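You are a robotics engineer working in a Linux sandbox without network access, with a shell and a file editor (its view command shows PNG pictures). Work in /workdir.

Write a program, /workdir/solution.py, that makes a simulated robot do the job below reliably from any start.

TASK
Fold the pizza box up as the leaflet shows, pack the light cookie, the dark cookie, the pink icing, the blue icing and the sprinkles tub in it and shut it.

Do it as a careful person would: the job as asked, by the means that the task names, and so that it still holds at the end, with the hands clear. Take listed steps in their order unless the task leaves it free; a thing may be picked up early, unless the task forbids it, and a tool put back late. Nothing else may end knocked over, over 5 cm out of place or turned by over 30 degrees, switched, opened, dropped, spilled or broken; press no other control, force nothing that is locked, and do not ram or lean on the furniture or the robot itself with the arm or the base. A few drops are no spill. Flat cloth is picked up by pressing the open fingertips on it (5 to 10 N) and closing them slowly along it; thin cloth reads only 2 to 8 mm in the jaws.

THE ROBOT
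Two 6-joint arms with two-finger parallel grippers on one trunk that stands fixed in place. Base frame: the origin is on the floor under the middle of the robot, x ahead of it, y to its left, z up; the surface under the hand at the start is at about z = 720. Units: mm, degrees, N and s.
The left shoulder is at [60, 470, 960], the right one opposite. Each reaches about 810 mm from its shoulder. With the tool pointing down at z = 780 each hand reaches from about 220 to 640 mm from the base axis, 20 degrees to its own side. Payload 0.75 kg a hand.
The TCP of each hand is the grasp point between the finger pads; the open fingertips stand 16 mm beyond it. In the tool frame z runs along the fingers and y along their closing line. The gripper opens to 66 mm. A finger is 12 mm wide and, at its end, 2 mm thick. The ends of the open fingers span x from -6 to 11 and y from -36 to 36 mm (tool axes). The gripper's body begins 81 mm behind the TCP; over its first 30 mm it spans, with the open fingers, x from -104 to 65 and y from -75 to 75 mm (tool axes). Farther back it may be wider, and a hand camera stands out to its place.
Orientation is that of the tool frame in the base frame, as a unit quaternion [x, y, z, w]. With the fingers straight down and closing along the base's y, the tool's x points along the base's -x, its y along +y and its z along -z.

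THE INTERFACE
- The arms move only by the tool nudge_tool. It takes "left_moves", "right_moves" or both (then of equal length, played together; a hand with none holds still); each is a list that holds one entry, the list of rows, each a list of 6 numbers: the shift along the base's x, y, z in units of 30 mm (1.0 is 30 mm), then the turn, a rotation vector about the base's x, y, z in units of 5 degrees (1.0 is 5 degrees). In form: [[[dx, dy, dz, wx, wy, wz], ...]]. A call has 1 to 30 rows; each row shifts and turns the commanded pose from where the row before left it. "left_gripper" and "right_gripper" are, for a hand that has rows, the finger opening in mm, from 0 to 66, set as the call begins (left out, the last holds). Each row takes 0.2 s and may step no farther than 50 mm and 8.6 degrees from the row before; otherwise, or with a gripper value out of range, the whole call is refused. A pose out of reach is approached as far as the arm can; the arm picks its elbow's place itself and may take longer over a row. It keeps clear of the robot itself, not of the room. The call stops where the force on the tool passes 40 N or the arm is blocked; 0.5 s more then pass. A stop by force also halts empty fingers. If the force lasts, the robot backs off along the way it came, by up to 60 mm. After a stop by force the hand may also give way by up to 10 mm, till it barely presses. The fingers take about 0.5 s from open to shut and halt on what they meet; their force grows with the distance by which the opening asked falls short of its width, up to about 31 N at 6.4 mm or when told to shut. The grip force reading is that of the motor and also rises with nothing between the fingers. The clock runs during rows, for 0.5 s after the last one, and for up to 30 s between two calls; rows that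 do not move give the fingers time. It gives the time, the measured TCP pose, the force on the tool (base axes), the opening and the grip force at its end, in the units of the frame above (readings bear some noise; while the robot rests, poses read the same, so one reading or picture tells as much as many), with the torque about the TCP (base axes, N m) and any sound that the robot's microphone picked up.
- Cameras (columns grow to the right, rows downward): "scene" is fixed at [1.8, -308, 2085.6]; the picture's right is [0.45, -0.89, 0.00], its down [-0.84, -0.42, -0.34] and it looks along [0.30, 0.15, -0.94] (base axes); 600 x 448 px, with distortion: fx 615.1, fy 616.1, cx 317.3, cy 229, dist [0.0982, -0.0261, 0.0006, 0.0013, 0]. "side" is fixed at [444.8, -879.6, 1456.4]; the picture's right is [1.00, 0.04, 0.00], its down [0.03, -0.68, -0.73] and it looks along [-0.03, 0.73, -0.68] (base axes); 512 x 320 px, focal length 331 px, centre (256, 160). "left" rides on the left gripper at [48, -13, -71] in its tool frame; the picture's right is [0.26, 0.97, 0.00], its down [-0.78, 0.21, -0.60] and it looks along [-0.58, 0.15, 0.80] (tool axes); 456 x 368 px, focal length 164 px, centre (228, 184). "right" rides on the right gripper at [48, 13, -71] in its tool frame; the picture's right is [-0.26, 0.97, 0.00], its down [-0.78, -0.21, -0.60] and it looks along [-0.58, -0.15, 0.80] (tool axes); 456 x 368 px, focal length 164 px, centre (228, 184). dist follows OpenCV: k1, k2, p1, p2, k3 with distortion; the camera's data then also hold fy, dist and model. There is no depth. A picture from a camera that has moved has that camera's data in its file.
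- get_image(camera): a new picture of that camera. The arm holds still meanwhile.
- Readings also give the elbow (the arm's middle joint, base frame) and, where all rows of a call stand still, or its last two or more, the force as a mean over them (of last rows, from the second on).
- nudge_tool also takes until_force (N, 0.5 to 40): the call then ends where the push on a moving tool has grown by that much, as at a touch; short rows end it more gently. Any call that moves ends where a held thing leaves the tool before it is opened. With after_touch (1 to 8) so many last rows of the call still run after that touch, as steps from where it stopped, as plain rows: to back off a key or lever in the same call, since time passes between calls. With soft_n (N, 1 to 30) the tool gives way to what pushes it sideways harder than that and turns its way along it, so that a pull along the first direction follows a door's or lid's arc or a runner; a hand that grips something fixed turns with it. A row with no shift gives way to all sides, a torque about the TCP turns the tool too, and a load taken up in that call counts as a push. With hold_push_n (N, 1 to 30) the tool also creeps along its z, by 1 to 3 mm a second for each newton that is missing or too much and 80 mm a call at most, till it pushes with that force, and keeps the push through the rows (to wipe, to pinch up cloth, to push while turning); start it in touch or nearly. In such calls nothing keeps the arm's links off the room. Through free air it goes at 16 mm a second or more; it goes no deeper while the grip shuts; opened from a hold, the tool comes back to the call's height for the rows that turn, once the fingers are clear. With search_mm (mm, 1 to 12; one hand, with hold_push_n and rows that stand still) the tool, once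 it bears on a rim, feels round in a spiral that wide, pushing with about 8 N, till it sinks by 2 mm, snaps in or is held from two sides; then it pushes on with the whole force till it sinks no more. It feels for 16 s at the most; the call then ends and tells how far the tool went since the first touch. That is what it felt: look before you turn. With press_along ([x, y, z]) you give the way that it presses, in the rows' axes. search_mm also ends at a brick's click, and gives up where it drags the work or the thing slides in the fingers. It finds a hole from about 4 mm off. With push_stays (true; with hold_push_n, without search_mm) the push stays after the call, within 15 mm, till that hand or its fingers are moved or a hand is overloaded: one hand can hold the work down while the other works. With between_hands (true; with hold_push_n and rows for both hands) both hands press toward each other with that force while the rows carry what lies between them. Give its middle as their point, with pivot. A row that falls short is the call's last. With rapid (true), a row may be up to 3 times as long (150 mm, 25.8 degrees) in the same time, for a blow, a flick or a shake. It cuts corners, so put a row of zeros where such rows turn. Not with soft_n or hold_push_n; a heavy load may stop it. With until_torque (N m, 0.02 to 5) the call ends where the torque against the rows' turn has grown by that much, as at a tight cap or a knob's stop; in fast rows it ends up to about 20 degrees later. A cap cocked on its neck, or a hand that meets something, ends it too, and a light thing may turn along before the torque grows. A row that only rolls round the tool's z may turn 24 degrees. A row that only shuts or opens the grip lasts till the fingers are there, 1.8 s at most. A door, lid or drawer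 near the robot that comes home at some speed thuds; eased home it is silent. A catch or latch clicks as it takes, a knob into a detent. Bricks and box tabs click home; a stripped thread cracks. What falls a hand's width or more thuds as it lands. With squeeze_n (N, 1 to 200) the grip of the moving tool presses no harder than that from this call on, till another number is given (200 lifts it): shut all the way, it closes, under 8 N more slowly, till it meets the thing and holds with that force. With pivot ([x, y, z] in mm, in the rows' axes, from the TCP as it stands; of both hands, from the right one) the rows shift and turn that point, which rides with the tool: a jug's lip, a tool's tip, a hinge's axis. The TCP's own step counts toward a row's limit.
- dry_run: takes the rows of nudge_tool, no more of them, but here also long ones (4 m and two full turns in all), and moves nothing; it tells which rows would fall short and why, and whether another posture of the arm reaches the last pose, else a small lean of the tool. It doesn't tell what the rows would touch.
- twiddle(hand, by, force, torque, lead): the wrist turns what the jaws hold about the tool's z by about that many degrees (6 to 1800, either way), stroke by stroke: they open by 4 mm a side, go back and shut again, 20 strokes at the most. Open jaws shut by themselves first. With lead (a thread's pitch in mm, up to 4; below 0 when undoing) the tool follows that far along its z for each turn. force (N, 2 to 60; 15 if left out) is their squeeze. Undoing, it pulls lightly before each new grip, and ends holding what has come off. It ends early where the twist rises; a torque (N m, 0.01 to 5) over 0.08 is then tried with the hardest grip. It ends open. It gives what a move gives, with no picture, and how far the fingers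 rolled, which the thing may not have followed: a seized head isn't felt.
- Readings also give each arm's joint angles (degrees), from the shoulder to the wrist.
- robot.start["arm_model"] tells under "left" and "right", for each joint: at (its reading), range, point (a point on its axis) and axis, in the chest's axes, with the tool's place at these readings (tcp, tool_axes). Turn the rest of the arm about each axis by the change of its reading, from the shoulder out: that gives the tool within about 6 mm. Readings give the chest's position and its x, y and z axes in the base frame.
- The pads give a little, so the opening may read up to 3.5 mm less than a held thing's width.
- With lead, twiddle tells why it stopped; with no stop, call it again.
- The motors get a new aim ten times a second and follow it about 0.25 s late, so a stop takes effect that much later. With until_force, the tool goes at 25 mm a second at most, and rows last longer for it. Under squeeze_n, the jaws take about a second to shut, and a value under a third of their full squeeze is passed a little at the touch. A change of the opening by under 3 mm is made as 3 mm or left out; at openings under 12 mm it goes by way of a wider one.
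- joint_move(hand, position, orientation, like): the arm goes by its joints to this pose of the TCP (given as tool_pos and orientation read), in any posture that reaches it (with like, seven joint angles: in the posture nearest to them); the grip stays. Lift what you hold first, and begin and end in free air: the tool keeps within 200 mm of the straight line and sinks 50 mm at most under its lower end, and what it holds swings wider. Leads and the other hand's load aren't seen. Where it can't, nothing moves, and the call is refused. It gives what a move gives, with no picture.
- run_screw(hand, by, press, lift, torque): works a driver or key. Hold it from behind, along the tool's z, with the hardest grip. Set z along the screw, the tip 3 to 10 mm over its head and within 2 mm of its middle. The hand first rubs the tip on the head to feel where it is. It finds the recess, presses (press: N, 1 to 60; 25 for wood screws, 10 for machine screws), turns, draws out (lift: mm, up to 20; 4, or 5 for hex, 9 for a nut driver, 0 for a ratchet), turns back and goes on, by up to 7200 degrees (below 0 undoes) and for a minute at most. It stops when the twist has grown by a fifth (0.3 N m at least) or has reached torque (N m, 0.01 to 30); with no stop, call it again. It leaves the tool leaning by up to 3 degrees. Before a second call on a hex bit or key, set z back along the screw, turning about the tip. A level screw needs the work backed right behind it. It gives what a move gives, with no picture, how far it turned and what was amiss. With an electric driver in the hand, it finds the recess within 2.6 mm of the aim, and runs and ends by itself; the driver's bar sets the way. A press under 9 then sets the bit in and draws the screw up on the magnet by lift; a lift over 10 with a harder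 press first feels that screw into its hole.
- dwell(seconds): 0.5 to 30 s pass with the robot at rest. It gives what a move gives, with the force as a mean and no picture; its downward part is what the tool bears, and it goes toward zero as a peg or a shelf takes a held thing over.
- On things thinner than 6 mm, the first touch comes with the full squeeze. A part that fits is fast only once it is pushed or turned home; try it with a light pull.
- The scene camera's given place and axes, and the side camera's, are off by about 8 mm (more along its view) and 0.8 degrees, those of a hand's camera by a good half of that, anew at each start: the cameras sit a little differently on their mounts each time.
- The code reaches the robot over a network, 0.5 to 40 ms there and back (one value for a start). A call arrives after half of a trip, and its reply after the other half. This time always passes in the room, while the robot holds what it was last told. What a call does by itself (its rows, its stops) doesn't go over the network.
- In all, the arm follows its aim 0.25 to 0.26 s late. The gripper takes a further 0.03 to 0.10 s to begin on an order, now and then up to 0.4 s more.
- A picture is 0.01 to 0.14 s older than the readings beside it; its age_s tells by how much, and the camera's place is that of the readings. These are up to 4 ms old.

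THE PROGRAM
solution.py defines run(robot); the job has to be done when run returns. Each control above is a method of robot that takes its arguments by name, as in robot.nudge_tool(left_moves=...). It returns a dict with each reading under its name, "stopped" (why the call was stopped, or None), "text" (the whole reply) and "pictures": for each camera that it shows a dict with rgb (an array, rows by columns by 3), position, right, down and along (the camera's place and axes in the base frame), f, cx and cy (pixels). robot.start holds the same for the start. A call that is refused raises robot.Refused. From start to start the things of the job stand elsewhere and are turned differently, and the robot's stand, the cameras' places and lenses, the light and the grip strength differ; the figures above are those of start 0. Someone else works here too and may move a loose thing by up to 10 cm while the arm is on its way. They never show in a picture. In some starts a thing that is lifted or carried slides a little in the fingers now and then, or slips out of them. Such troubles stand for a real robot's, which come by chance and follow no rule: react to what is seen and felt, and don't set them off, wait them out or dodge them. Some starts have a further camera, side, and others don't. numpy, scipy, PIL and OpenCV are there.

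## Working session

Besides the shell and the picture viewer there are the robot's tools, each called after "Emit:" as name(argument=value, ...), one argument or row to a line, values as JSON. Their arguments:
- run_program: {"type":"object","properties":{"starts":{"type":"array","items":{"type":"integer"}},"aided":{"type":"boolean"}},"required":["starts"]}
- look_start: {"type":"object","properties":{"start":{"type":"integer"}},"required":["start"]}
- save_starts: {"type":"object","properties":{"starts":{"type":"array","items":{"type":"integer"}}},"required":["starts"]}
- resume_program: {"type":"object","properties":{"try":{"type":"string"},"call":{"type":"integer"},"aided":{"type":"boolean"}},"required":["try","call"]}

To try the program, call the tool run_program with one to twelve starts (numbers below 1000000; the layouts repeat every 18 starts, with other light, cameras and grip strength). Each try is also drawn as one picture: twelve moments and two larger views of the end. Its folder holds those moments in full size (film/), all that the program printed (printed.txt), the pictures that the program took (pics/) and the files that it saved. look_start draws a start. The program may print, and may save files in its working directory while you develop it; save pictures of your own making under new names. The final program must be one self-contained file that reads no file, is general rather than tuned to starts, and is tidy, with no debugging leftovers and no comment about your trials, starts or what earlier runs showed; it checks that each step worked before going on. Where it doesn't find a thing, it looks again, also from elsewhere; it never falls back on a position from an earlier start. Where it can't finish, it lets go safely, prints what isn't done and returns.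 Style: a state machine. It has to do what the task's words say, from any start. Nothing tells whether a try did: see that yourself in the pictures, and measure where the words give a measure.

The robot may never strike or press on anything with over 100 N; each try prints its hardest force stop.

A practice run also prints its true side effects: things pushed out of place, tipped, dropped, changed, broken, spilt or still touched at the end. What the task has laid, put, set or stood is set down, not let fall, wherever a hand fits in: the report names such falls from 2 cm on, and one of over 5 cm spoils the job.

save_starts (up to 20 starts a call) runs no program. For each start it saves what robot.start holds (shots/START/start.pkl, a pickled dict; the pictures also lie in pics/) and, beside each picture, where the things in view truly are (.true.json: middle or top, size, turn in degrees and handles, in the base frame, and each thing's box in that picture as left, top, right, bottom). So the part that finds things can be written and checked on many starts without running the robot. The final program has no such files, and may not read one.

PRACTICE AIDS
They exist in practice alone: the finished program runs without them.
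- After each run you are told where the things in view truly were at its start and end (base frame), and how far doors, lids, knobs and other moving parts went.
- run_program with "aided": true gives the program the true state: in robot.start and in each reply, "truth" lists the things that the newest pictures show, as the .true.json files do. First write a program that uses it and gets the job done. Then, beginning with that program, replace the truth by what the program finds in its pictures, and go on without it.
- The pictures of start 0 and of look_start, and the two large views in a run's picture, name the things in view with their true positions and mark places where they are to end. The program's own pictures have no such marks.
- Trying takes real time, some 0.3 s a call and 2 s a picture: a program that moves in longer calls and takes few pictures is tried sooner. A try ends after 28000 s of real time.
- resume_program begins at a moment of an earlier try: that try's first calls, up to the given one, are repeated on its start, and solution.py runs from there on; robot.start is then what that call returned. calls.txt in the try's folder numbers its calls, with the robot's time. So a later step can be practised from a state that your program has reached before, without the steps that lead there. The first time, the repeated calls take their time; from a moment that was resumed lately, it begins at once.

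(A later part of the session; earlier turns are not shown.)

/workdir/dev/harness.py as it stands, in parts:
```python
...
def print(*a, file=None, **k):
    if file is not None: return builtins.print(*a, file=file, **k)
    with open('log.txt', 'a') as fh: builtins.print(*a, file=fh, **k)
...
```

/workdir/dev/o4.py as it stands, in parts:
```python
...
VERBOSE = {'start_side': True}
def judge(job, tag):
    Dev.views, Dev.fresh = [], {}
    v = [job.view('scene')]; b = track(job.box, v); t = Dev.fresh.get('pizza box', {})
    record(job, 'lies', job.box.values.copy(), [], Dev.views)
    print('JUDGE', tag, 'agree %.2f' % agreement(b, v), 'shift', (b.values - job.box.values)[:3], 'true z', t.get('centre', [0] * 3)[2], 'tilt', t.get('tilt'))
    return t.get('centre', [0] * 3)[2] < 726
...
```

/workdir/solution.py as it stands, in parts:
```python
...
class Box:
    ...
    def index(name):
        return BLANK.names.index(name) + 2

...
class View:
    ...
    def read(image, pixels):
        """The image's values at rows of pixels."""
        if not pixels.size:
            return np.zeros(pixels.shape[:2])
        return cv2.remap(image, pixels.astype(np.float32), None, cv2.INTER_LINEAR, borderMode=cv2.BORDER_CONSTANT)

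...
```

Emit:
run_program(
  starts=[194,126,163,165,167,169,171,173],
  aided=true,
)

```text
start 194: the program crashed; ended at 0 s after 0 calls; force stops 0; side effects: none; picture: runs/108_start194/film.png
truly, at the start (base frame, mm): pizza box middle [443.0, -315.0, 721.0], turned -171.0 degrees; light cookie middle [367.0, 118.0, 732.0], turned -105.0 degrees; pizza box inside top [444.0, -317.0, 723.0], turned -171.0 degrees; dark cookie middle [360.0, 41.0, 732.0], turned -85.0 degrees; pink icing middle [452.0, 96.0, 735.0], turned -105.0 degrees; blue icing middle [442.0, 20.0, 735.0], turned -105.0 degrees; sprinkles tub middle [522.0, 38.0, 735.0], turned -105.0 degrees; teal party tray middle [437.0, 60.0, 725.0], turned -105.0 degrees; pizza box right front ear middle [310.0, -213.0, 721.0], turned to -0.0 degrees (shut 90.0, open 0.0); pizza box front wall middle [424.0, -196.0, 721.0], turned to -0.0 degrees (shut 90.0, open 0.0); pizza box wall top middle [420.0, -169.0, 721.0], turned to -0.0 degrees (shut 90.0, open 0.0); pizza box inner wall middle [416.0, -143.0, 721.0], turned to 0.0 degrees (shut 90.0, open 0.0); pizza box right side middle [329.0, -334.0, 721.0], turned to 0.0 degrees (shut 90.0, open 0.0); pizza box left front ear middle [538.0, -176.0, 721.0], turned to -0.0 degrees (shut 90.0, open 0.0); pizza box left side middle [558.0, -297.0, 721.0], turned to 0.0 degrees (shut 90.0, open 0.0); pizza box right back ear middle [348.0, -452.0, 721.0], turned to 0.0 degrees (shut 90.0, open 0.0)
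truly, at the end (base frame, mm): pizza box middle [443.0, -315.0, 721.0], turned -171.0 degrees; light cookie middle [367.0, 118.0, 732.0], turned -105.0 degrees; pizza box inside top [444.0, -317.0, 723.0], turned -171.0 degrees; dark cookie middle [360.0, 41.0, 732.0], turned -85.0 degrees; pink icing middle [452.0, 96.0, 735.0], turned -105.0 degrees; blue icing middle [442.0, 20.0, 735.0], turned -105.0 degrees; sprinkles tub middle [522.0, 38.0, 735.0], turned -105.0 degrees; teal party tray middle [437.0, 60.0, 725.0], turned -105.0 degrees; pizza box right front ear middle [310.0, -213.0, 721.0], turned to -0.0 degrees (shut 90.0, open 0.0); pizza box front wall middle [424.0, -196.0, 721.0], turned to -0.0 degrees (shut 90.0, open 0.0); pizza box wall top middle [420.0, -169.0, 721.0], turned to -0.0 degrees (shut 90.0, open 0.0); pizza box inner wall middle [416.0, -143.0, 721.0], turned to 0.0 degrees (shut 90.0, open 0.0); pizza box right side middle [329.0, -334.0, 721.0], turned to 0.0 degrees (shut 90.0, open 0.0); pizza box left front ear middle [538.0, -176.0, 721.0], turned to -0.0 degrees (shut 90.0, open 0.0); pizza box left side middle [558.0, -297.0, 721.0], turned to 0.0 degrees (shut 90.0, open 0.0); pizza box right back ear middle [348.0, -452.0, 721.0], turned to 0.0 degrees (shut 90.0, open 0.0)
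truly, parts that move: pizza box right front ear turns from 90 (shut) to 0 (open) degrees: -0 at the start, -0 to -0 on the way, -0 at the end; pizza box front wall turns from 90 (shut) to 0 (open) degrees: -0 at the start, -0 to -0 on the way, -0 at the end; pizza box wall top turns from 90 (shut) to 0 (open) degrees: -0 at the start, -0 to -0 on the way, -0 at the end; pizza box inner wall turns from 90 (shut) to 0 (open) degrees: 0 at the start, 0 to 0 on the way, 0 at the end; pizza box right side turns from 90 (shut) to 0 (open) degrees: 0 at the start, 0 to 0 on the way, 0 at the end; pizza box left front ear turns from 90 (shut) to 0 (open) degrees: -0 at the start, -0 to -0 on the way, -0 at the end; pizza box left side turns from 90 (shut) to 0 (open) degrees: 0 at the start, 0 to 0 on the way, 0 at the end; pizza box right back ear turns from 90 (shut) to 0 (open) degrees: 0 at the start, 0 to 0 on the way, 0 at the end
Traceback (most recent call last):
  File "solution.py", line 1962, in <module>
    @patch(Job, 'approach')
     ^^^^^
NameError: name 'patch' is not defined

start 126: the program crashed; ended at 0 s after 0 calls; force stops 0; side effects: none; picture: runs/108_start126/film.png
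truly, at the start (base frame, mm): pizza box middle [364.0, -161.0, 721.0], turned 161.0 degrees; light cookie middle [333.0, 193.0, 732.0], turned -90.0 degrees; pizza box inside top [363.0, -163.0, 723.0], turned 161.0 degrees; dark cookie middle [345.0, 117.0, 732.0], turned -70.0 degrees; pink icing middle [420.0, 193.0, 735.0], turned -90.0 degrees; blue icing middle [430.0, 117.0, 735.0], turned -90.0 degrees; sprinkles tub middle [503.0, 155.0, 735.0], turned -90.0 degrees; pizza box right side middle [255.0, -124.0, 721.0], turned to 0.0 degrees (shut 90.0, open 0.0); pizza box front wall middle [403.0, -47.0, 721.0], turned to -0.0 degrees (shut 90.0, open 0.0); pizza box right front ear middle [294.0, -8.0, 721.0], turned to -0.0 degrees (shut 90.0, open 0.0); pizza box wall top middle [412.0, -21.0, 721.0], turned to -0.0 degrees (shut 90.0, open 0.0); pizza box inner wall middle [420.0, 4.0, 721.0], turned to 0.0 degrees (shut 90.0, open 0.0); pizza box left side middle [474.0, -199.0, 721.0], turned to 0.0 degrees (shut 90.0, open 0.0); pizza box back wall middle [325.0, -276.0, 721.0], turned to -0.0 degrees (shut 90.0, open 0.0); pizza box right back ear middle [216.0, -238.0, 721.0], turned to 0.0 degrees (shut 90.0, open 0.0); pizza box left front ear middle [513.0, -83.0, 721.0], turned to -0.0 degrees (shut 90.0, open 0.0)
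truly, at the end (base frame, mm): pizza box middle [364.0, -161.0, 721.0], turned 161.0 degrees; light cookie middle [333.0, 193.0, 732.0], turned -90.0 degrees; pizza box inside top [363.0, -163.0, 723.0], turned 161.0 degrees; dark cookie middle [345.0, 117.0, 732.0], turned -70.0 degrees; pink icing middle [420.0, 193.0, 735.0], turned -90.0 degrees; blue icing middle [430.0, 117.0, 735.0], turned -90.0 degrees; sprinkles tub middle [503.0, 155.0, 735.0], turned -90.0 degrees; pizza box right side middle [255.0, -124.0, 721.0], turned to 0.0 degrees (shut 90.0, open 0.0); pizza box front wall middle [403.0, -47.0, 721.0], turned to -0.0 degrees (shut 90.0, open 0.0); pizza box right front ear middle [294.0, -8.0, 721.0], turned to -0.0 degrees (shut 90.0, open 0.0); pizza box wall top middle [412.0, -21.0, 721.0], turned to -0.0 degrees (shut 90.0, open 0.0); pizza box inner wall middle [420.0, 4.0, 721.0], turned to 0.0 degrees (shut 90.0, open 0.0); pizza box left side middle [474.0, -199.0, 721.0], turned to 0.0 degrees (shut 90.0, open 0.0); pizza box back wall middle [325.0, -276.0, 721.0], turned to -0.0 degrees (shut 90.0, open 0.0); pizza box right back ear middle [216.0, -238.0, 721.0], turned to 0.0 degrees (shut 90.0, open 0.0); pizza box left front ear middle [513.0, -83.0, 721.0], turned to -0.0 degrees (shut 90.0, open 0.0)
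truly, parts that move: pizza box right side turns from 90 (shut) to 0 (open) degrees: 0 at the start, 0 to 0 on the way, 0 at the end; pizza box front wall turns from 90 (shut) to 0 (open) degrees: -0 at the start, -0 to -0 on the way, -0 at the end; pizza box right front ear turns from 90 (shut) to 0 (open) degrees: -0 at the start, -0 to -0 on the way, -0 at the end; pizza box wall top turns from 90 (shut) to 0 (open) degrees: -0 at the start, -0 to -0 on the way, -0 at the end; pizza box inner wall turns from 90 (shut) to 0 (open) degrees: 0 at the start, 0 to 0 on the way, 0 at the end; pizza box left side turns from 90 (shut) to 0 (open) degrees: 0 at the start, 0 to 0 on the way, 0 at the end; pizza box back wall turns from 90 (shut) to 0 (open) degrees: -0 at the start, -0 to -0 on the way, -0 at the end; pizza box right back ear turns from 90 (shut) to 0 (open) degrees: 0 at the start, 0 to 0 on the way, 0 at the end
Traceback (most recent call last):
  File "solution.py", line 1962, in <module>
    @patch(Job, 'approach')
     ^^^^^
NameError: name 'patch' is not defined

start 163: the program crashed; ended at 0 s after 0 calls; force stops 0; side effects: none; picture: runs/108_start163/film.png
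truly, at the start (base frame, mm): pizza box middle [375.0, -152.0, 721.0], turned 146.0 degrees; light cookie middle [334.0, 212.0, 732.0], turned -92.0 degrees; pizza box inside top [374.0, -153.0, 723.0], turned 146.0 degrees; dark cookie middle [344.0, 136.0, 732.0], turned -72.0 degrees; pink icing middle [421.0, 209.0, 735.0], turned -92.0 degrees; blue icing middle [429.0, 133.0, 735.0], turned -92.0 degrees; sprinkles tub middle [503.0, 168.0, 735.0], turned -92.0 degrees; pizza box right side middle [280.0, -86.0, 721.0], turned to 0.0 degrees (shut 90.0, open 0.0); pizza box right front ear middle [349.0, 15.0, 721.0], turned to 0.0 degrees (shut 90.0, open 0.0); pizza box right back ear middle [212.0, -186.0, 721.0], turned to 0.0 degrees (shut 90.0, open 0.0); teal party tray middle [415.0, 171.0, 725.0], turned -92.0 degrees; pizza box front wall middle [444.0, -52.0, 721.0], turned to -0.0 degrees (shut 90.0, open 0.0); pizza box wall top middle [459.0, -29.0, 721.0], turned to -0.0 degrees (shut 90.0, open 0.0); pizza box back wall middle [307.0, -251.0, 721.0], turned to -0.0 degrees (shut 90.0, open 0.0); pizza box inner wall middle [474.0, -7.0, 721.0], turned to -0.0 degrees (shut 90.0, open 0.0); pizza box left side middle [471.0, -217.0, 721.0], turned to -0.0 degrees (shut 90.0, open 0.0)
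truly, at the end (base frame, mm): pizza box middle [375.0, -152.0, 721.0], turned 146.0 degrees; light cookie middle [334.0, 212.0, 732.0], turned -92.0 degrees; pizza box inside top [374.0, -153.0, 723.0], turned 146.0 degrees; dark cookie middle [344.0, 136.0, 732.0], turned -72.0 degrees; pink icing middle [421.0, 209.0, 735.0], turned -92.0 degrees; blue icing middle [429.0, 133.0, 735.0], turned -92.0 degrees; sprinkles tub middle [503.0, 168.0, 735.0], turned -92.0 degrees; pizza box right side middle [280.0, -86.0, 721.0], turned to 0.0 degrees (shut 90.0, open 0.0); pizza box right front ear middle [349.0, 15.0, 721.0], turned to 0.0 degrees (shut 90.0, open 0.0); pizza box right back ear middle [212.0, -186.0, 721.0], turned to 0.0 degrees (shut 90.0, open 0.0); teal party tray middle [415.0, 171.0, 725.0], turned -92.0 degrees; pizza box front wall middle [444.0, -52.0, 721.0], turned to -0.0 degrees (shut 90.0, open 0.0); pizza box wall top middle [459.0, -29.0, 721.0], turned to -0.0 degrees (shut 90.0, open 0.0); pizza box back wall middle [307.0, -251.0, 721.0], turned to -0.0 degrees (shut 90.0, open 0.0); pizza box inner wall middle [474.0, -7.0, 721.0], turned to -0.0 degrees (shut 90.0, open 0.0); pizza box left side middle [471.0, -217.0, 721.0], turned to -0.0 degrees (shut 90.0, open 0.0)
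truly, parts that move: pizza box right side turns from 90 (shut) to 0 (open) degrees: 0 at the start, 0 to 0 on the way, 0 at the end; pizza box right front ear turns from 90 (shut) to 0 (open) degrees: 0 at the start, 0 to 0 on the way, 0 at the end; pizza box right back ear turns from 90 (shut) to 0 (open) degrees: 0 at the start, 0 to 0 on the way, 0 at the end; pizza box front wall turns from 90 (shut) to 0 (open) degrees: -0 at the start, -0 to -0 on the way, -0 at the end; pizza box wall top turns from 90 (shut) to 0 (open) degrees: -0 at the start, -0 to -0 on the way, -0 at the end; pizza box back wall turns from 90 (shut) to 0 (open) degrees: -0 at the start, -0 to -0 on the way, -0 at the end; pizza box inner wall turns from 90 (shut) to 0 (open) degrees: -0 at the start, -0 to -0 on the way, -0 at the end; pizza box left side turns from 90 (shut) to 0 (open) degrees: -0 at the start, -0 to -0 on the way, -0 at the end
Traceback (most recent call last):
  File "solution.py", line 1962, in <module>
    @patch(Job, 'approach')
     ^^^^^
NameError: name 'patch' is not defined

start 165: the program crashed; ended at 0 s after 0 calls; force stops 0; side effects: none; picture: runs/108_start165/film.png
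truly, at the start (base frame, mm): pizza box middle [413.0, -246.0, 721.0], turned 165.0 degrees; light cookie middle [524.0, 62.0, 732.0], turned 82.0 degrees; pizza box inside top [413.0, -248.0, 723.0], turned 165.0 degrees; dark cookie middle [523.0, 139.0, 732.0], turned 102.0 degrees; pink icing middle [438.0, 74.0, 735.0], turned 82.0 degrees; blue icing middle [439.0, 151.0, 735.0], turned 82.0 degrees; sprinkles tub middle [361.0, 123.0, 735.0], turned 82.0 degrees; pizza box left side middle [525.0, -275.0, 721.0], turned to 0.0 degrees (shut 90.0, open 0.0); pizza box front wall middle [444.0, -129.0, 721.0], turned to -0.0 degrees (shut 90.0, open 0.0); pizza box back wall middle [382.0, -363.0, 721.0], turned to -0.0 degrees (shut 90.0, open 0.0); pizza box left front ear middle [556.0, -157.0, 721.0], turned to -0.0 degrees (shut 90.0, open 0.0); pizza box wall top middle [451.0, -103.0, 721.0], turned to -0.0 degrees (shut 90.0, open 0.0); pizza box right side middle [301.0, -217.0, 721.0], turned to 0.0 degrees (shut 90.0, open 0.0); pizza box left back ear middle [494.0, -392.0, 721.0], turned to 0.0 degrees (shut 90.0, open 0.0); pizza box inner wall middle [457.0, -77.0, 721.0], turned to 0.0 degrees (shut 90.0, open 0.0); pizza box right front ear middle [332.0, -98.0, 721.0], turned to -0.0 degrees (shut 90.0, open 0.0)
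truly, at the end (base frame, mm): pizza box middle [413.0, -246.0, 721.0], turned 165.0 degrees; light cookie middle [524.0, 62.0, 732.0], turned 82.0 degrees; pizza box inside top [413.0, -248.0, 723.0], turned 165.0 degrees; dark cookie middle [523.0, 139.0, 732.0], turned 102.0 degrees; pink icing middle [438.0, 74.0, 735.0], turned 82.0 degrees; blue icing middle [439.0, 151.0, 735.0], turned 82.0 degrees; sprinkles tub middle [361.0, 123.0, 735.0], turned 82.0 degrees; pizza box left side middle [525.0, -275.0, 721.0], turned to 0.0 degrees (shut 90.0, open 0.0); pizza box front wall middle [444.0, -129.0, 721.0], turned to -0.0 degrees (shut 90.0, open 0.0); pizza box back wall middle [382.0, -363.0, 721.0], turned to -0.0 degrees (shut 90.0, open 0.0); pizza box left front ear middle [556.0, -157.0, 721.0], turned to -0.0 degrees (shut 90.0, open 0.0); pizza box wall top middle [451.0, -103.0, 721.0], turned to -0.0 degrees (shut 90.0, open 0.0); pizza box right side middle [301.0, -217.0, 721.0], turned to 0.0 degrees (shut 90.0, open 0.0); pizza box left back ear middle [494.0, -392.0, 721.0], turned to 0.0 degrees (shut 90.0, open 0.0); pizza box inner wall middle [457.0, -77.0, 721.0], turned to 0.0 degrees (shut 90.0, open 0.0); pizza box right front ear middle [332.0, -98.0, 721.0], turned to -0.0 degrees (shut 90.0, open 0.0)
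truly, parts that move: pizza box left side turns from 90 (shut) to 0 (open) degrees: 0 at the start, 0 to 0 on the way, 0 at the end; pizza box front wall turns from 90 (shut) to 0 (open) degrees: -0 at the start, -0 to -0 on the way, -0 at the end; pizza box back wall turns from 90 (shut) to 0 (open) degrees: -0 at the start, -0 to -0 on the way, -0 at the end; pizza box left front ear turns from 90 (shut) to 0 (open) degrees: -0 at the start, -0 to -0 on the way, -0 at the end; pizza box wall top turns from 90 (shut) to 0 (open) degrees: -0 at the start, -0 to -0 on the way, -0 at the end; pizza box right side turns from 90 (shut) to 0 (open) degrees: 0 at the start, 0 to 0 on the way, 0 at the end; pizza box left back ear turns from 90 (shut) to 0 (open) degrees: 0 at the start, 0 to 0 on the way, 0 at the end; pizza box inner wall turns from 90 (shut) to 0 (open) degrees: 0 at the start, 0 to 0 on the way, 0 at the end
Traceback (most recent call last):
  File "solution.py", line 1962, in <module>
    @patch(Job, 'approach')
     ^^^^^
NameError: name 'patch' is not defined

start 167: the program crashed; ended at 0 s after 0 calls; force stops 0; side effects: none; picture: runs/108_start167/film.png
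truly, at the start (base frame, mm): pizza box middle [317.0, -240.0, 721.0], turned -147.0 degrees; light cookie middle [415.0, 145.0, 732.0], turned -109.0 degrees; pizza box inside top [318.0, -241.0, 723.0], turned -147.0 degrees; dark cookie middle [402.0, 69.0, 732.0], turned -89.0 degrees; pink icing middle [497.0, 118.0, 735.0], turned -109.0 degrees; blue icing middle [483.0, 42.0, 735.0], turned -109.0 degrees; sprinkles tub middle [564.0, 55.0, 735.0], turned -109.0 degrees; pizza box left side middle [414.0, -177.0, 721.0], turned to 0.0 degrees (shut 90.0, open 0.0); pizza box left back ear middle [479.0, -279.0, 721.0], turned to 0.0 degrees (shut 90.0, open 0.0); pizza box back wall middle [382.0, -341.0, 721.0], turned to -0.0 degrees (shut 90.0, open 0.0); pizza box left front ear middle [348.0, -74.0, 721.0], turned to -0.0 degrees (shut 90.0, open 0.0); pizza box front wall middle [252.0, -138.0, 721.0], turned to -0.0 degrees (shut 90.0, open 0.0); teal party tray middle [480.0, 83.0, 725.0], turned -109.0 degrees; pizza box wall top middle [237.0, -115.0, 721.0], turned to -0.0 degrees (shut 90.0, open 0.0); pizza box right side middle [219.0, -302.0, 721.0], turned to 0.0 degrees (shut 90.0, open 0.0); pizza box left lid wing middle [535.0, -385.0, 721.0], turned to 0.0 degrees (shut 90.0, open 0.0)
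truly, at the end (base frame, mm): pizza box middle [317.0, -240.0, 721.0], turned -147.0 degrees; light cookie middle [415.0, 145.0, 732.0], turned -109.0 degrees; pizza box inside top [318.0, -241.0, 723.0], turned -147.0 degrees; dark cookie middle [402.0, 69.0, 732.0], turned -89.0 degrees; pink icing middle [497.0, 118.0, 735.0], turned -109.0 degrees; blue icing middle [483.0, 42.0, 735.0], turned -109.0 degrees; sprinkles tub middle [564.0, 55.0, 735.0], turned -109.0 degrees; pizza box left side middle [414.0, -177.0, 721.0], turned to 0.0 degrees (shut 90.0, open 0.0); pizza box left back ear middle [479.0, -279.0, 721.0], turned to 0.0 degrees (shut 90.0, open 0.0); pizza box back wall middle [382.0, -341.0, 721.0], turned to -0.0 degrees (shut 90.0, open 0.0); pizza box left front ear middle [348.0, -74.0, 721.0], turned to -0.0 degrees (shut 90.0, open 0.0); pizza box front wall middle [252.0, -138.0, 721.0], turned to -0.0 degrees (shut 90.0, open 0.0); teal party tray middle [480.0, 83.0, 725.0], turned -109.0 degrees; pizza box wall top middle [237.0, -115.0, 721.0], turned to -0.0 degrees (shut 90.0, open 0.0); pizza box right side middle [219.0, -302.0, 721.0], turned to 0.0 degrees (shut 90.0, open 0.0); pizza box left lid wing middle [535.0, -385.0, 721.0], turned to 0.0 degrees (shut 90.0, open 0.0)
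truly, parts that move: pizza box left side turns from 90 (shut) to 0 (open) degrees: 0 at the start, 0 to 0 on the way, 0 at the end; pizza box left back ear turns from 90 (shut) to 0 (open) degrees: 0 at the start, 0 to 0 on the way, 0 at the end; pizza box back wall turns from 90 (shut) to 0 (open) degrees: -0 at the start, -0 to -0 on the way, -0 at the end; pizza box left front ear turns from 90 (shut) to 0 (open) degrees: -0 at the start, -0 to -0 on the way, -0 at the end; pizza box front wall turns from 90 (shut) to 0 (open) degrees: -0 at the start, -0 to -0 on the way, -0 at the end; pizza box wall top turns from 90 (shut) to 0 (open) degrees: -0 at the start, -0 to -0 on the way, -0 at the end; pizza box right side turns from 90 (shut) to 0 (open) degrees: 0 at the start, 0 to 0 on the way, 0 at the end; pizza box left lid wing turns from 90 (shut) to 0 (open) degrees: 0 at the start, 0 to 0 on the way, 0 at the end
Traceback (most recent call last):
  File "solution.py", line 1962, in <module>
    @patch(Job, 'approach')
     ^^^^^
NameError: name 'patch' is not defined

start 169: the program crashed; ended at 0 s after 0 calls; force stops 0; side effects: none; picture: runs/108_start169/film.png
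truly, at the start (base frame, mm): pizza box middle [494.0, -320.0, 721.0], turned -154.0 degrees; light cookie middle [333.0, 93.0, 732.0], turned -90.0 degrees; pizza box inside top [495.0, -322.0, 723.0], turned -154.0 degrees; dark cookie middle [345.0, 17.0, 732.0], turned -70.0 degrees; pink icing middle [420.0, 93.0, 735.0], turned -90.0 degrees; blue icing middle [430.0, 17.0, 735.0], turned -90.0 degrees; sprinkles tub middle [503.0, 55.0, 735.0], turned -90.0 degrees; teal party tray middle [415.0, 55.0, 725.0], turned -90.0 degrees; pizza box right side middle [390.0, -371.0, 721.0], turned to 0.0 degrees (shut 90.0, open 0.0); pizza box back wall middle [547.0, -429.0, 721.0], turned to -0.0 degrees (shut 90.0, open 0.0); pizza box front wall middle [442.0, -212.0, 721.0], turned to -0.0 degrees (shut 90.0, open 0.0); pizza box right back ear middle [442.0, -479.0, 721.0], turned to 0.0 degrees (shut 90.0, open 0.0); pizza box right front ear middle [337.0, -260.0, 721.0], turned to -0.0 degrees (shut 90.0, open 0.0); pizza box wall top middle [430.0, -187.0, 721.0], turned to -0.0 degrees (shut 90.0, open 0.0); pizza box inner wall middle [418.0, -163.0, 721.0], turned to 0.0 degrees (shut 90.0, open 0.0); pizza box left side middle [598.0, -270.0, 721.0], turned to 0.0 degrees (shut 90.0, open 0.0)
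truly, at the end (base frame, mm): pizza box middle [494.0, -320.0, 721.0], turned -154.0 degrees; light cookie middle [333.0, 93.0, 732.0], turned -90.0 degrees; pizza box inside top [495.0, -322.0, 723.0], turned -154.0 degrees; dark cookie middle [345.0, 17.0, 732.0], turned -70.0 degrees; pink icing middle [420.0, 93.0, 735.0], turned -90.0 degrees; blue icing middle [430.0, 17.0, 735.0], turned -90.0 degrees; sprinkles tub middle [503.0, 55.0, 735.0], turned -90.0 degrees; teal party tray middle [415.0, 55.0, 725.0], turned -90.0 degrees; pizza box right side middle [390.0, -371.0, 721.0], turned to 0.0 degrees (shut 90.0, open 0.0); pizza box back wall middle [547.0, -429.0, 721.0], turned to -0.0 degrees (shut 90.0, open 0.0); pizza box front wall middle [442.0, -212.0, 721.0], turned to -0.0 degrees (shut 90.0, open 0.0); pizza box right back ear middle [442.0, -479.0, 721.0], turned to 0.0 degrees (shut 90.0, open 0.0); pizza box right front ear middle [337.0, -260.0, 721.0], turned to -0.0 degrees (shut 90.0, open 0.0); pizza box wall top middle [430.0, -187.0, 721.0], turned to -0.0 degrees (shut 90.0, open 0.0); pizza box inner wall middle [418.0, -163.0, 721.0], turned to 0.0 degrees (shut 90.0, open 0.0); pizza box left side middle [598.0, -270.0, 721.0], turned to 0.0 degrees (shut 90.0, open 0.0)
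truly, parts that move: pizza box right side turns from 90 (shut) to 0 (open) degrees: 0 at the start, 0 to 0 on the way, 0 at the end; pizza box back wall turns from 90 (shut) to 0 (open) degrees: -0 at the start, -0 to -0 on the way, -0 at the end; pizza box front wall turns from 90 (shut) to 0 (open) degrees: -0 at the start, -0 to -0 on the way, -0 at the end; pizza box right back ear turns from 90 (shut) to 0 (open) degrees: 0 at the start, 0 to 0 on the way, 0 at the end; pizza box right front ear turns from 90 (shut) to 0 (open) degrees: -0 at the start, -0 to -0 on the way, -0 at the end; pizza box wall top turns from 90 (shut) to 0 (open) degrees: -0 at the start, -0 to -0 on the way, -0 at the end; pizza box inner wall turns from 90 (shut) to 0 (open) degrees: 0 at the start, 0 to 0 on the way, 0 at the end; pizza box left side turns from 90 (shut) to 0 (open) degrees: 0 at the start, 0 to 0 on the way, 0 at the end
Traceback (most recent call last):
  File "solution.py", line 1962, in <module>
    @patch(Job, 'approach')
     ^^^^^
NameError: name 'patch' is not defined

start 171: the program crashed; ended at 0 s after 0 calls; force stops 0; side effects: none; picture: runs/108_start171/film.png
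truly, at the start (base frame, mm): pizza box middle [454.0, -261.0, 721.0], turned 170.0 degrees; light cookie middle [283.0, 143.0, 732.0], turned -90.0 degrees; pizza box inside top [454.0, -263.0, 723.0], turned 170.0 degrees; dark cookie middle [295.0, 67.0, 732.0], turned -70.0 degrees; pink icing middle [370.0, 143.0, 735.0], turned -90.0 degrees; blue icing middle [380.0, 67.0, 735.0], turned -90.0 degrees; sprinkles tub middle [453.0, 105.0, 735.0], turned -90.0 degrees; teal party tray middle [365.0, 105.0, 725.0], turned -90.0 degrees; pizza box right front ear middle [362.0, -120.0, 721.0], turned to -0.0 degrees (shut 90.0, open 0.0); pizza box right side middle [340.0, -241.0, 721.0], turned to 0.0 degrees (shut 90.0, open 0.0); pizza box front wall middle [475.0, -142.0, 721.0], turned to -0.0 degrees (shut 90.0, open 0.0); pizza box wall top middle [480.0, -115.0, 721.0], turned to -0.0 degrees (shut 90.0, open 0.0); pizza box inner wall middle [485.0, -89.0, 721.0], turned to 0.0 degrees (shut 90.0, open 0.0); pizza box right back ear middle [319.0, -359.0, 721.0], turned to 0.0 degrees (shut 90.0, open 0.0); pizza box left front ear middle [589.0, -161.0, 721.0], turned to -0.0 degrees (shut 90.0, open 0.0); pizza box back wall middle [433.0, -380.0, 721.0], turned to -0.0 degrees (shut 90.0, open 0.0)
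truly, at the end (base frame, mm): pizza box middle [454.0, -261.0, 721.0], turned 170.0 degrees; light cookie middle [283.0, 143.0, 732.0], turned -90.0 degrees; pizza box inside top [454.0, -263.0, 723.0], turned 170.0 degrees; dark cookie middle [295.0, 67.0, 732.0], turned -70.0 degrees; pink icing middle [370.0, 143.0, 735.0], turned -90.0 degrees; blue icing middle [380.0, 67.0, 735.0], turned -90.0 degrees; sprinkles tub middle [453.0, 105.0, 735.0], turned -90.0 degrees; teal party tray middle [365.0, 105.0, 725.0], turned -90.0 degrees; pizza box right front ear middle [362.0, -120.0, 721.0], turned to -0.0 degrees (shut 90.0, open 0.0); pizza box right side middle [340.0, -241.0, 721.0], turned to 0.0 degrees (shut 90.0, open 0.0); pizza box front wall middle [475.0, -142.0, 721.0], turned to -0.0 degrees (shut 90.0, open 0.0); pizza box wall top middle [480.0, -115.0, 721.0], turned to -0.0 degrees (shut 90.0, open 0.0); pizza box inner wall middle [485.0, -89.0, 721.0], turned to 0.0 degrees (shut 90.0, open 0.0); pizza box right back ear middle [319.0, -359.0, 721.0], turned to 0.0 degrees (shut 90.0, open 0.0); pizza box left front ear middle [589.0, -161.0, 721.0], turned to -0.0 degrees (shut 90.0, open 0.0); pizza box back wall middle [433.0, -380.0, 721.0], turned to -0.0 degrees (shut 90.0, open 0.0)
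truly, parts that move: pizza box right front ear turns from 90 (shut) to 0 (open) degrees: -0 at the start, -0 to -0 on the way, -0 at the end; pizza box right side turns from 90 (shut) to 0 (open) degrees: 0 at the start, 0 to 0 on the way, 0 at the end; pizza box front wall turns from 90 (shut) to 0 (open) degrees: -0 at the start, -0 to -0 on the way, -0 at the end; pizza box wall top turns from 90 (shut) to 0 (open) degrees: -0 at the start, -0 to -0 on the way, -0 at the end; pizza box inner wall turns from 90 (shut) to 0 (open) degrees: 0 at the start, 0 to 0 on the way, 0 at the end; pizza box right back ear turns from 90 (shut) to 0 (open) degrees: 0 at the start, 0 to 0 on the way, 0 at the end; pizza box left front ear turns from 90 (shut) to 0 (open) degrees: -0 at the start, -0 to -0 on the way, -0 at the end; pizza box back wall turns from 90 (shut) to 0 (open) degrees: -0 at the start, -0 to -0 on the way, -0 at the end
Traceback (most recent call last):
  File "solution.py", line 1962, in <module>
    @patch(Job, 'approach')
     ^^^^^
NameError: name 'patch' is not defined

start 173: the program crashed; ended at 0 s after 0 calls; force stops 0; side effects: none; picture: runs/108_start173/film.png
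truly, at the start (base frame, mm): pizza box middle [306.0, -295.0, 721.0], turned 175.0 degrees; light cookie middle [283.0, 93.0, 732.0], turned -90.0 degrees; pizza box inside top [306.0, -297.0, 723.0], turned 175.0 degrees; dark cookie middle [295.0, 17.0, 732.0], turned -70.0 degrees; pink icing middle [370.0, 93.0, 735.0], turned -90.0 degrees; blue icing middle [380.0, 17.0, 735.0], turned -90.0 degrees; sprinkles tub middle [453.0, 55.0, 735.0], turned -90.0 degrees; teal party tray middle [365.0, 55.0, 725.0], turned -90.0 degrees; pizza box inner wall middle [322.0, -121.0, 721.0], turned to 0.0 degrees (shut 90.0, open 0.0); pizza box left side middle [422.0, -306.0, 721.0], turned to 0.0 degrees (shut 90.0, open 0.0); pizza box front wall middle [317.0, -175.0, 721.0], turned to -0.0 degrees (shut 90.0, open 0.0); pizza box wall top middle [320.0, -148.0, 721.0], turned to -0.0 degrees (shut 90.0, open 0.0); pizza box left front ear middle [432.0, -184.0, 721.0], turned to -0.0 degrees (shut 90.0, open 0.0); pizza box back wall middle [296.0, -416.0, 721.0], turned to -0.0 degrees (shut 90.0, open 0.0); pizza box left back ear middle [411.0, -425.0, 721.0], turned to 0.0 degrees (shut 90.0, open 0.0); pizza box right side middle [191.0, -285.0, 721.0], turned to 0.0 degrees (shut 90.0, open 0.0)
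truly, at the end (base frame, mm): pizza box middle [306.0, -295.0, 721.0], turned 175.0 degrees; light cookie middle [283.0, 93.0, 732.0], turned -90.0 degrees; pizza box inside top [306.0, -297.0, 723.0], turned 175.0 degrees; dark cookie middle [295.0, 17.0, 732.0], turned -70.0 degrees; pink icing middle [370.0, 93.0, 735.0], turned -90.0 degrees; blue icing middle [380.0, 17.0, 735.0], turned -90.0 degrees; sprinkles tub middle [453.0, 55.0, 735.0], turned -90.0 degrees; teal party tray middle [365.0, 55.0, 725.0], turned -90.0 degrees; pizza box inner wall middle [322.0, -121.0, 721.0], turned to 0.0 degrees (shut 90.0, open 0.0); pizza box left side middle [422.0, -306.0, 721.0], turned to 0.0 degrees (shut 90.0, open 0.0); pizza box front wall middle [317.0, -175.0, 721.0], turned to -0.0 degrees (shut 90.0, open 0.0); pizza box wall top middle [320.0, -148.0, 721.0], turned to -0.0 degrees (shut 90.0, open 0.0); pizza box left front ear middle [432.0, -184.0, 721.0], turned to -0.0 degrees (shut 90.0, open 0.0); pizza box back wall middle [296.0, -416.0, 721.0], turned to -0.0 degrees (shut 90.0, open 0.0); pizza box left back ear middle [411.0, -425.0, 721.0], turned to 0.0 degrees (shut 90.0, open 0.0); pizza box right side middle [191.0, -285.0, 721.0], turned to 0.0 degrees (shut 90.0, open 0.0)
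truly, parts that move: pizza box inner wall turns from 90 (shut) to 0 (open) degrees: 0 at the start, 0 to 0 on the way, 0 at the end; pizza box left side turns from 90 (shut) to 0 (open) degrees: 0 at the start, 0 to 0 on the way, 0 at the end; pizza box front wall turns from 90 (shut) to 0 (open) degrees: -0 at the start, -0 to -0 on the way, -0 at the end; pizza box wall top turns from 90 (shut) to 0 (open) degrees: -0 at the start, -0 to -0 on the way, -0 at the end; pizza box left front ear turns from 90 (shut) to 0 (open) degrees: -0 at the start, -0 to -0 on the way, -0 at the end; pizza box back wall turns from 90 (shut) to 0 (open) degrees: -0 at the start, -0 to -0 on the way, -0 at the end; pizza box left back ear turns from 90 (shut) to 0 (open) degrees: 0 at the start, 0 to 0 on the way, 0 at the end; pizza box right side turns from 90 (shut) to 0 (open) degrees: 0 at the start, 0 to 0 on the way, 0 at the end
Traceback (most recent call last):
  File "solution.py", line 1962, in <module>
    @patch(Job, 'approach')
     ^^^^^
NameError: name 'patch' is not defined
```

```bash
cd /workdir && for d in runs/108*; do echo $d; grep -E 'JUDGE|trouble|STOP|thud' $d/log.txt | cut -c1-120; done
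```

```text
runs/108_start126
runs/108_start163
runs/108_start165
runs/108_start167
runs/108_start169
runs/108_start171
runs/108_start173
runs/108_start194grep: runs/108_start126/log.txt: No such file or directory
grep: runs/108_start163/log.txt: No such file or directory
grep: runs/108_start165/log.txt: No such file or directory
grep: runs/108_start167/log.txt: No such file or directory
grep: runs/108_start169/log.txt: No such file or directory
grep: runs/108_start171/log.txt: No such file or directory
grep: runs/108_start173/log.txt: No such file or directory
grep: runs/108_start194/log.txt: No such file or directory
```

```bash
cd /workdir && python3 - <<'E'
s=open('dev/o4.py').read()
i=s.index('def judge'); 
open('dev/o4.py','w').write(s[:i]); open('dev/o4_after.py','w').write('\n\n'+s[i:])
E
cat > dev/mk.sh <<'E'
#!/bin/bash
cd /workdir; o=${1:-opts}; cat src/*.py dev/$o.py dev/harness.py $(ls dev/${o}_after.py 2>/dev/null) > solution.py; python3 -c "import runpy;runpy.run_path('solution.py');print('loads')"
E
dev/mk.sh o4
```

```text
loads
```

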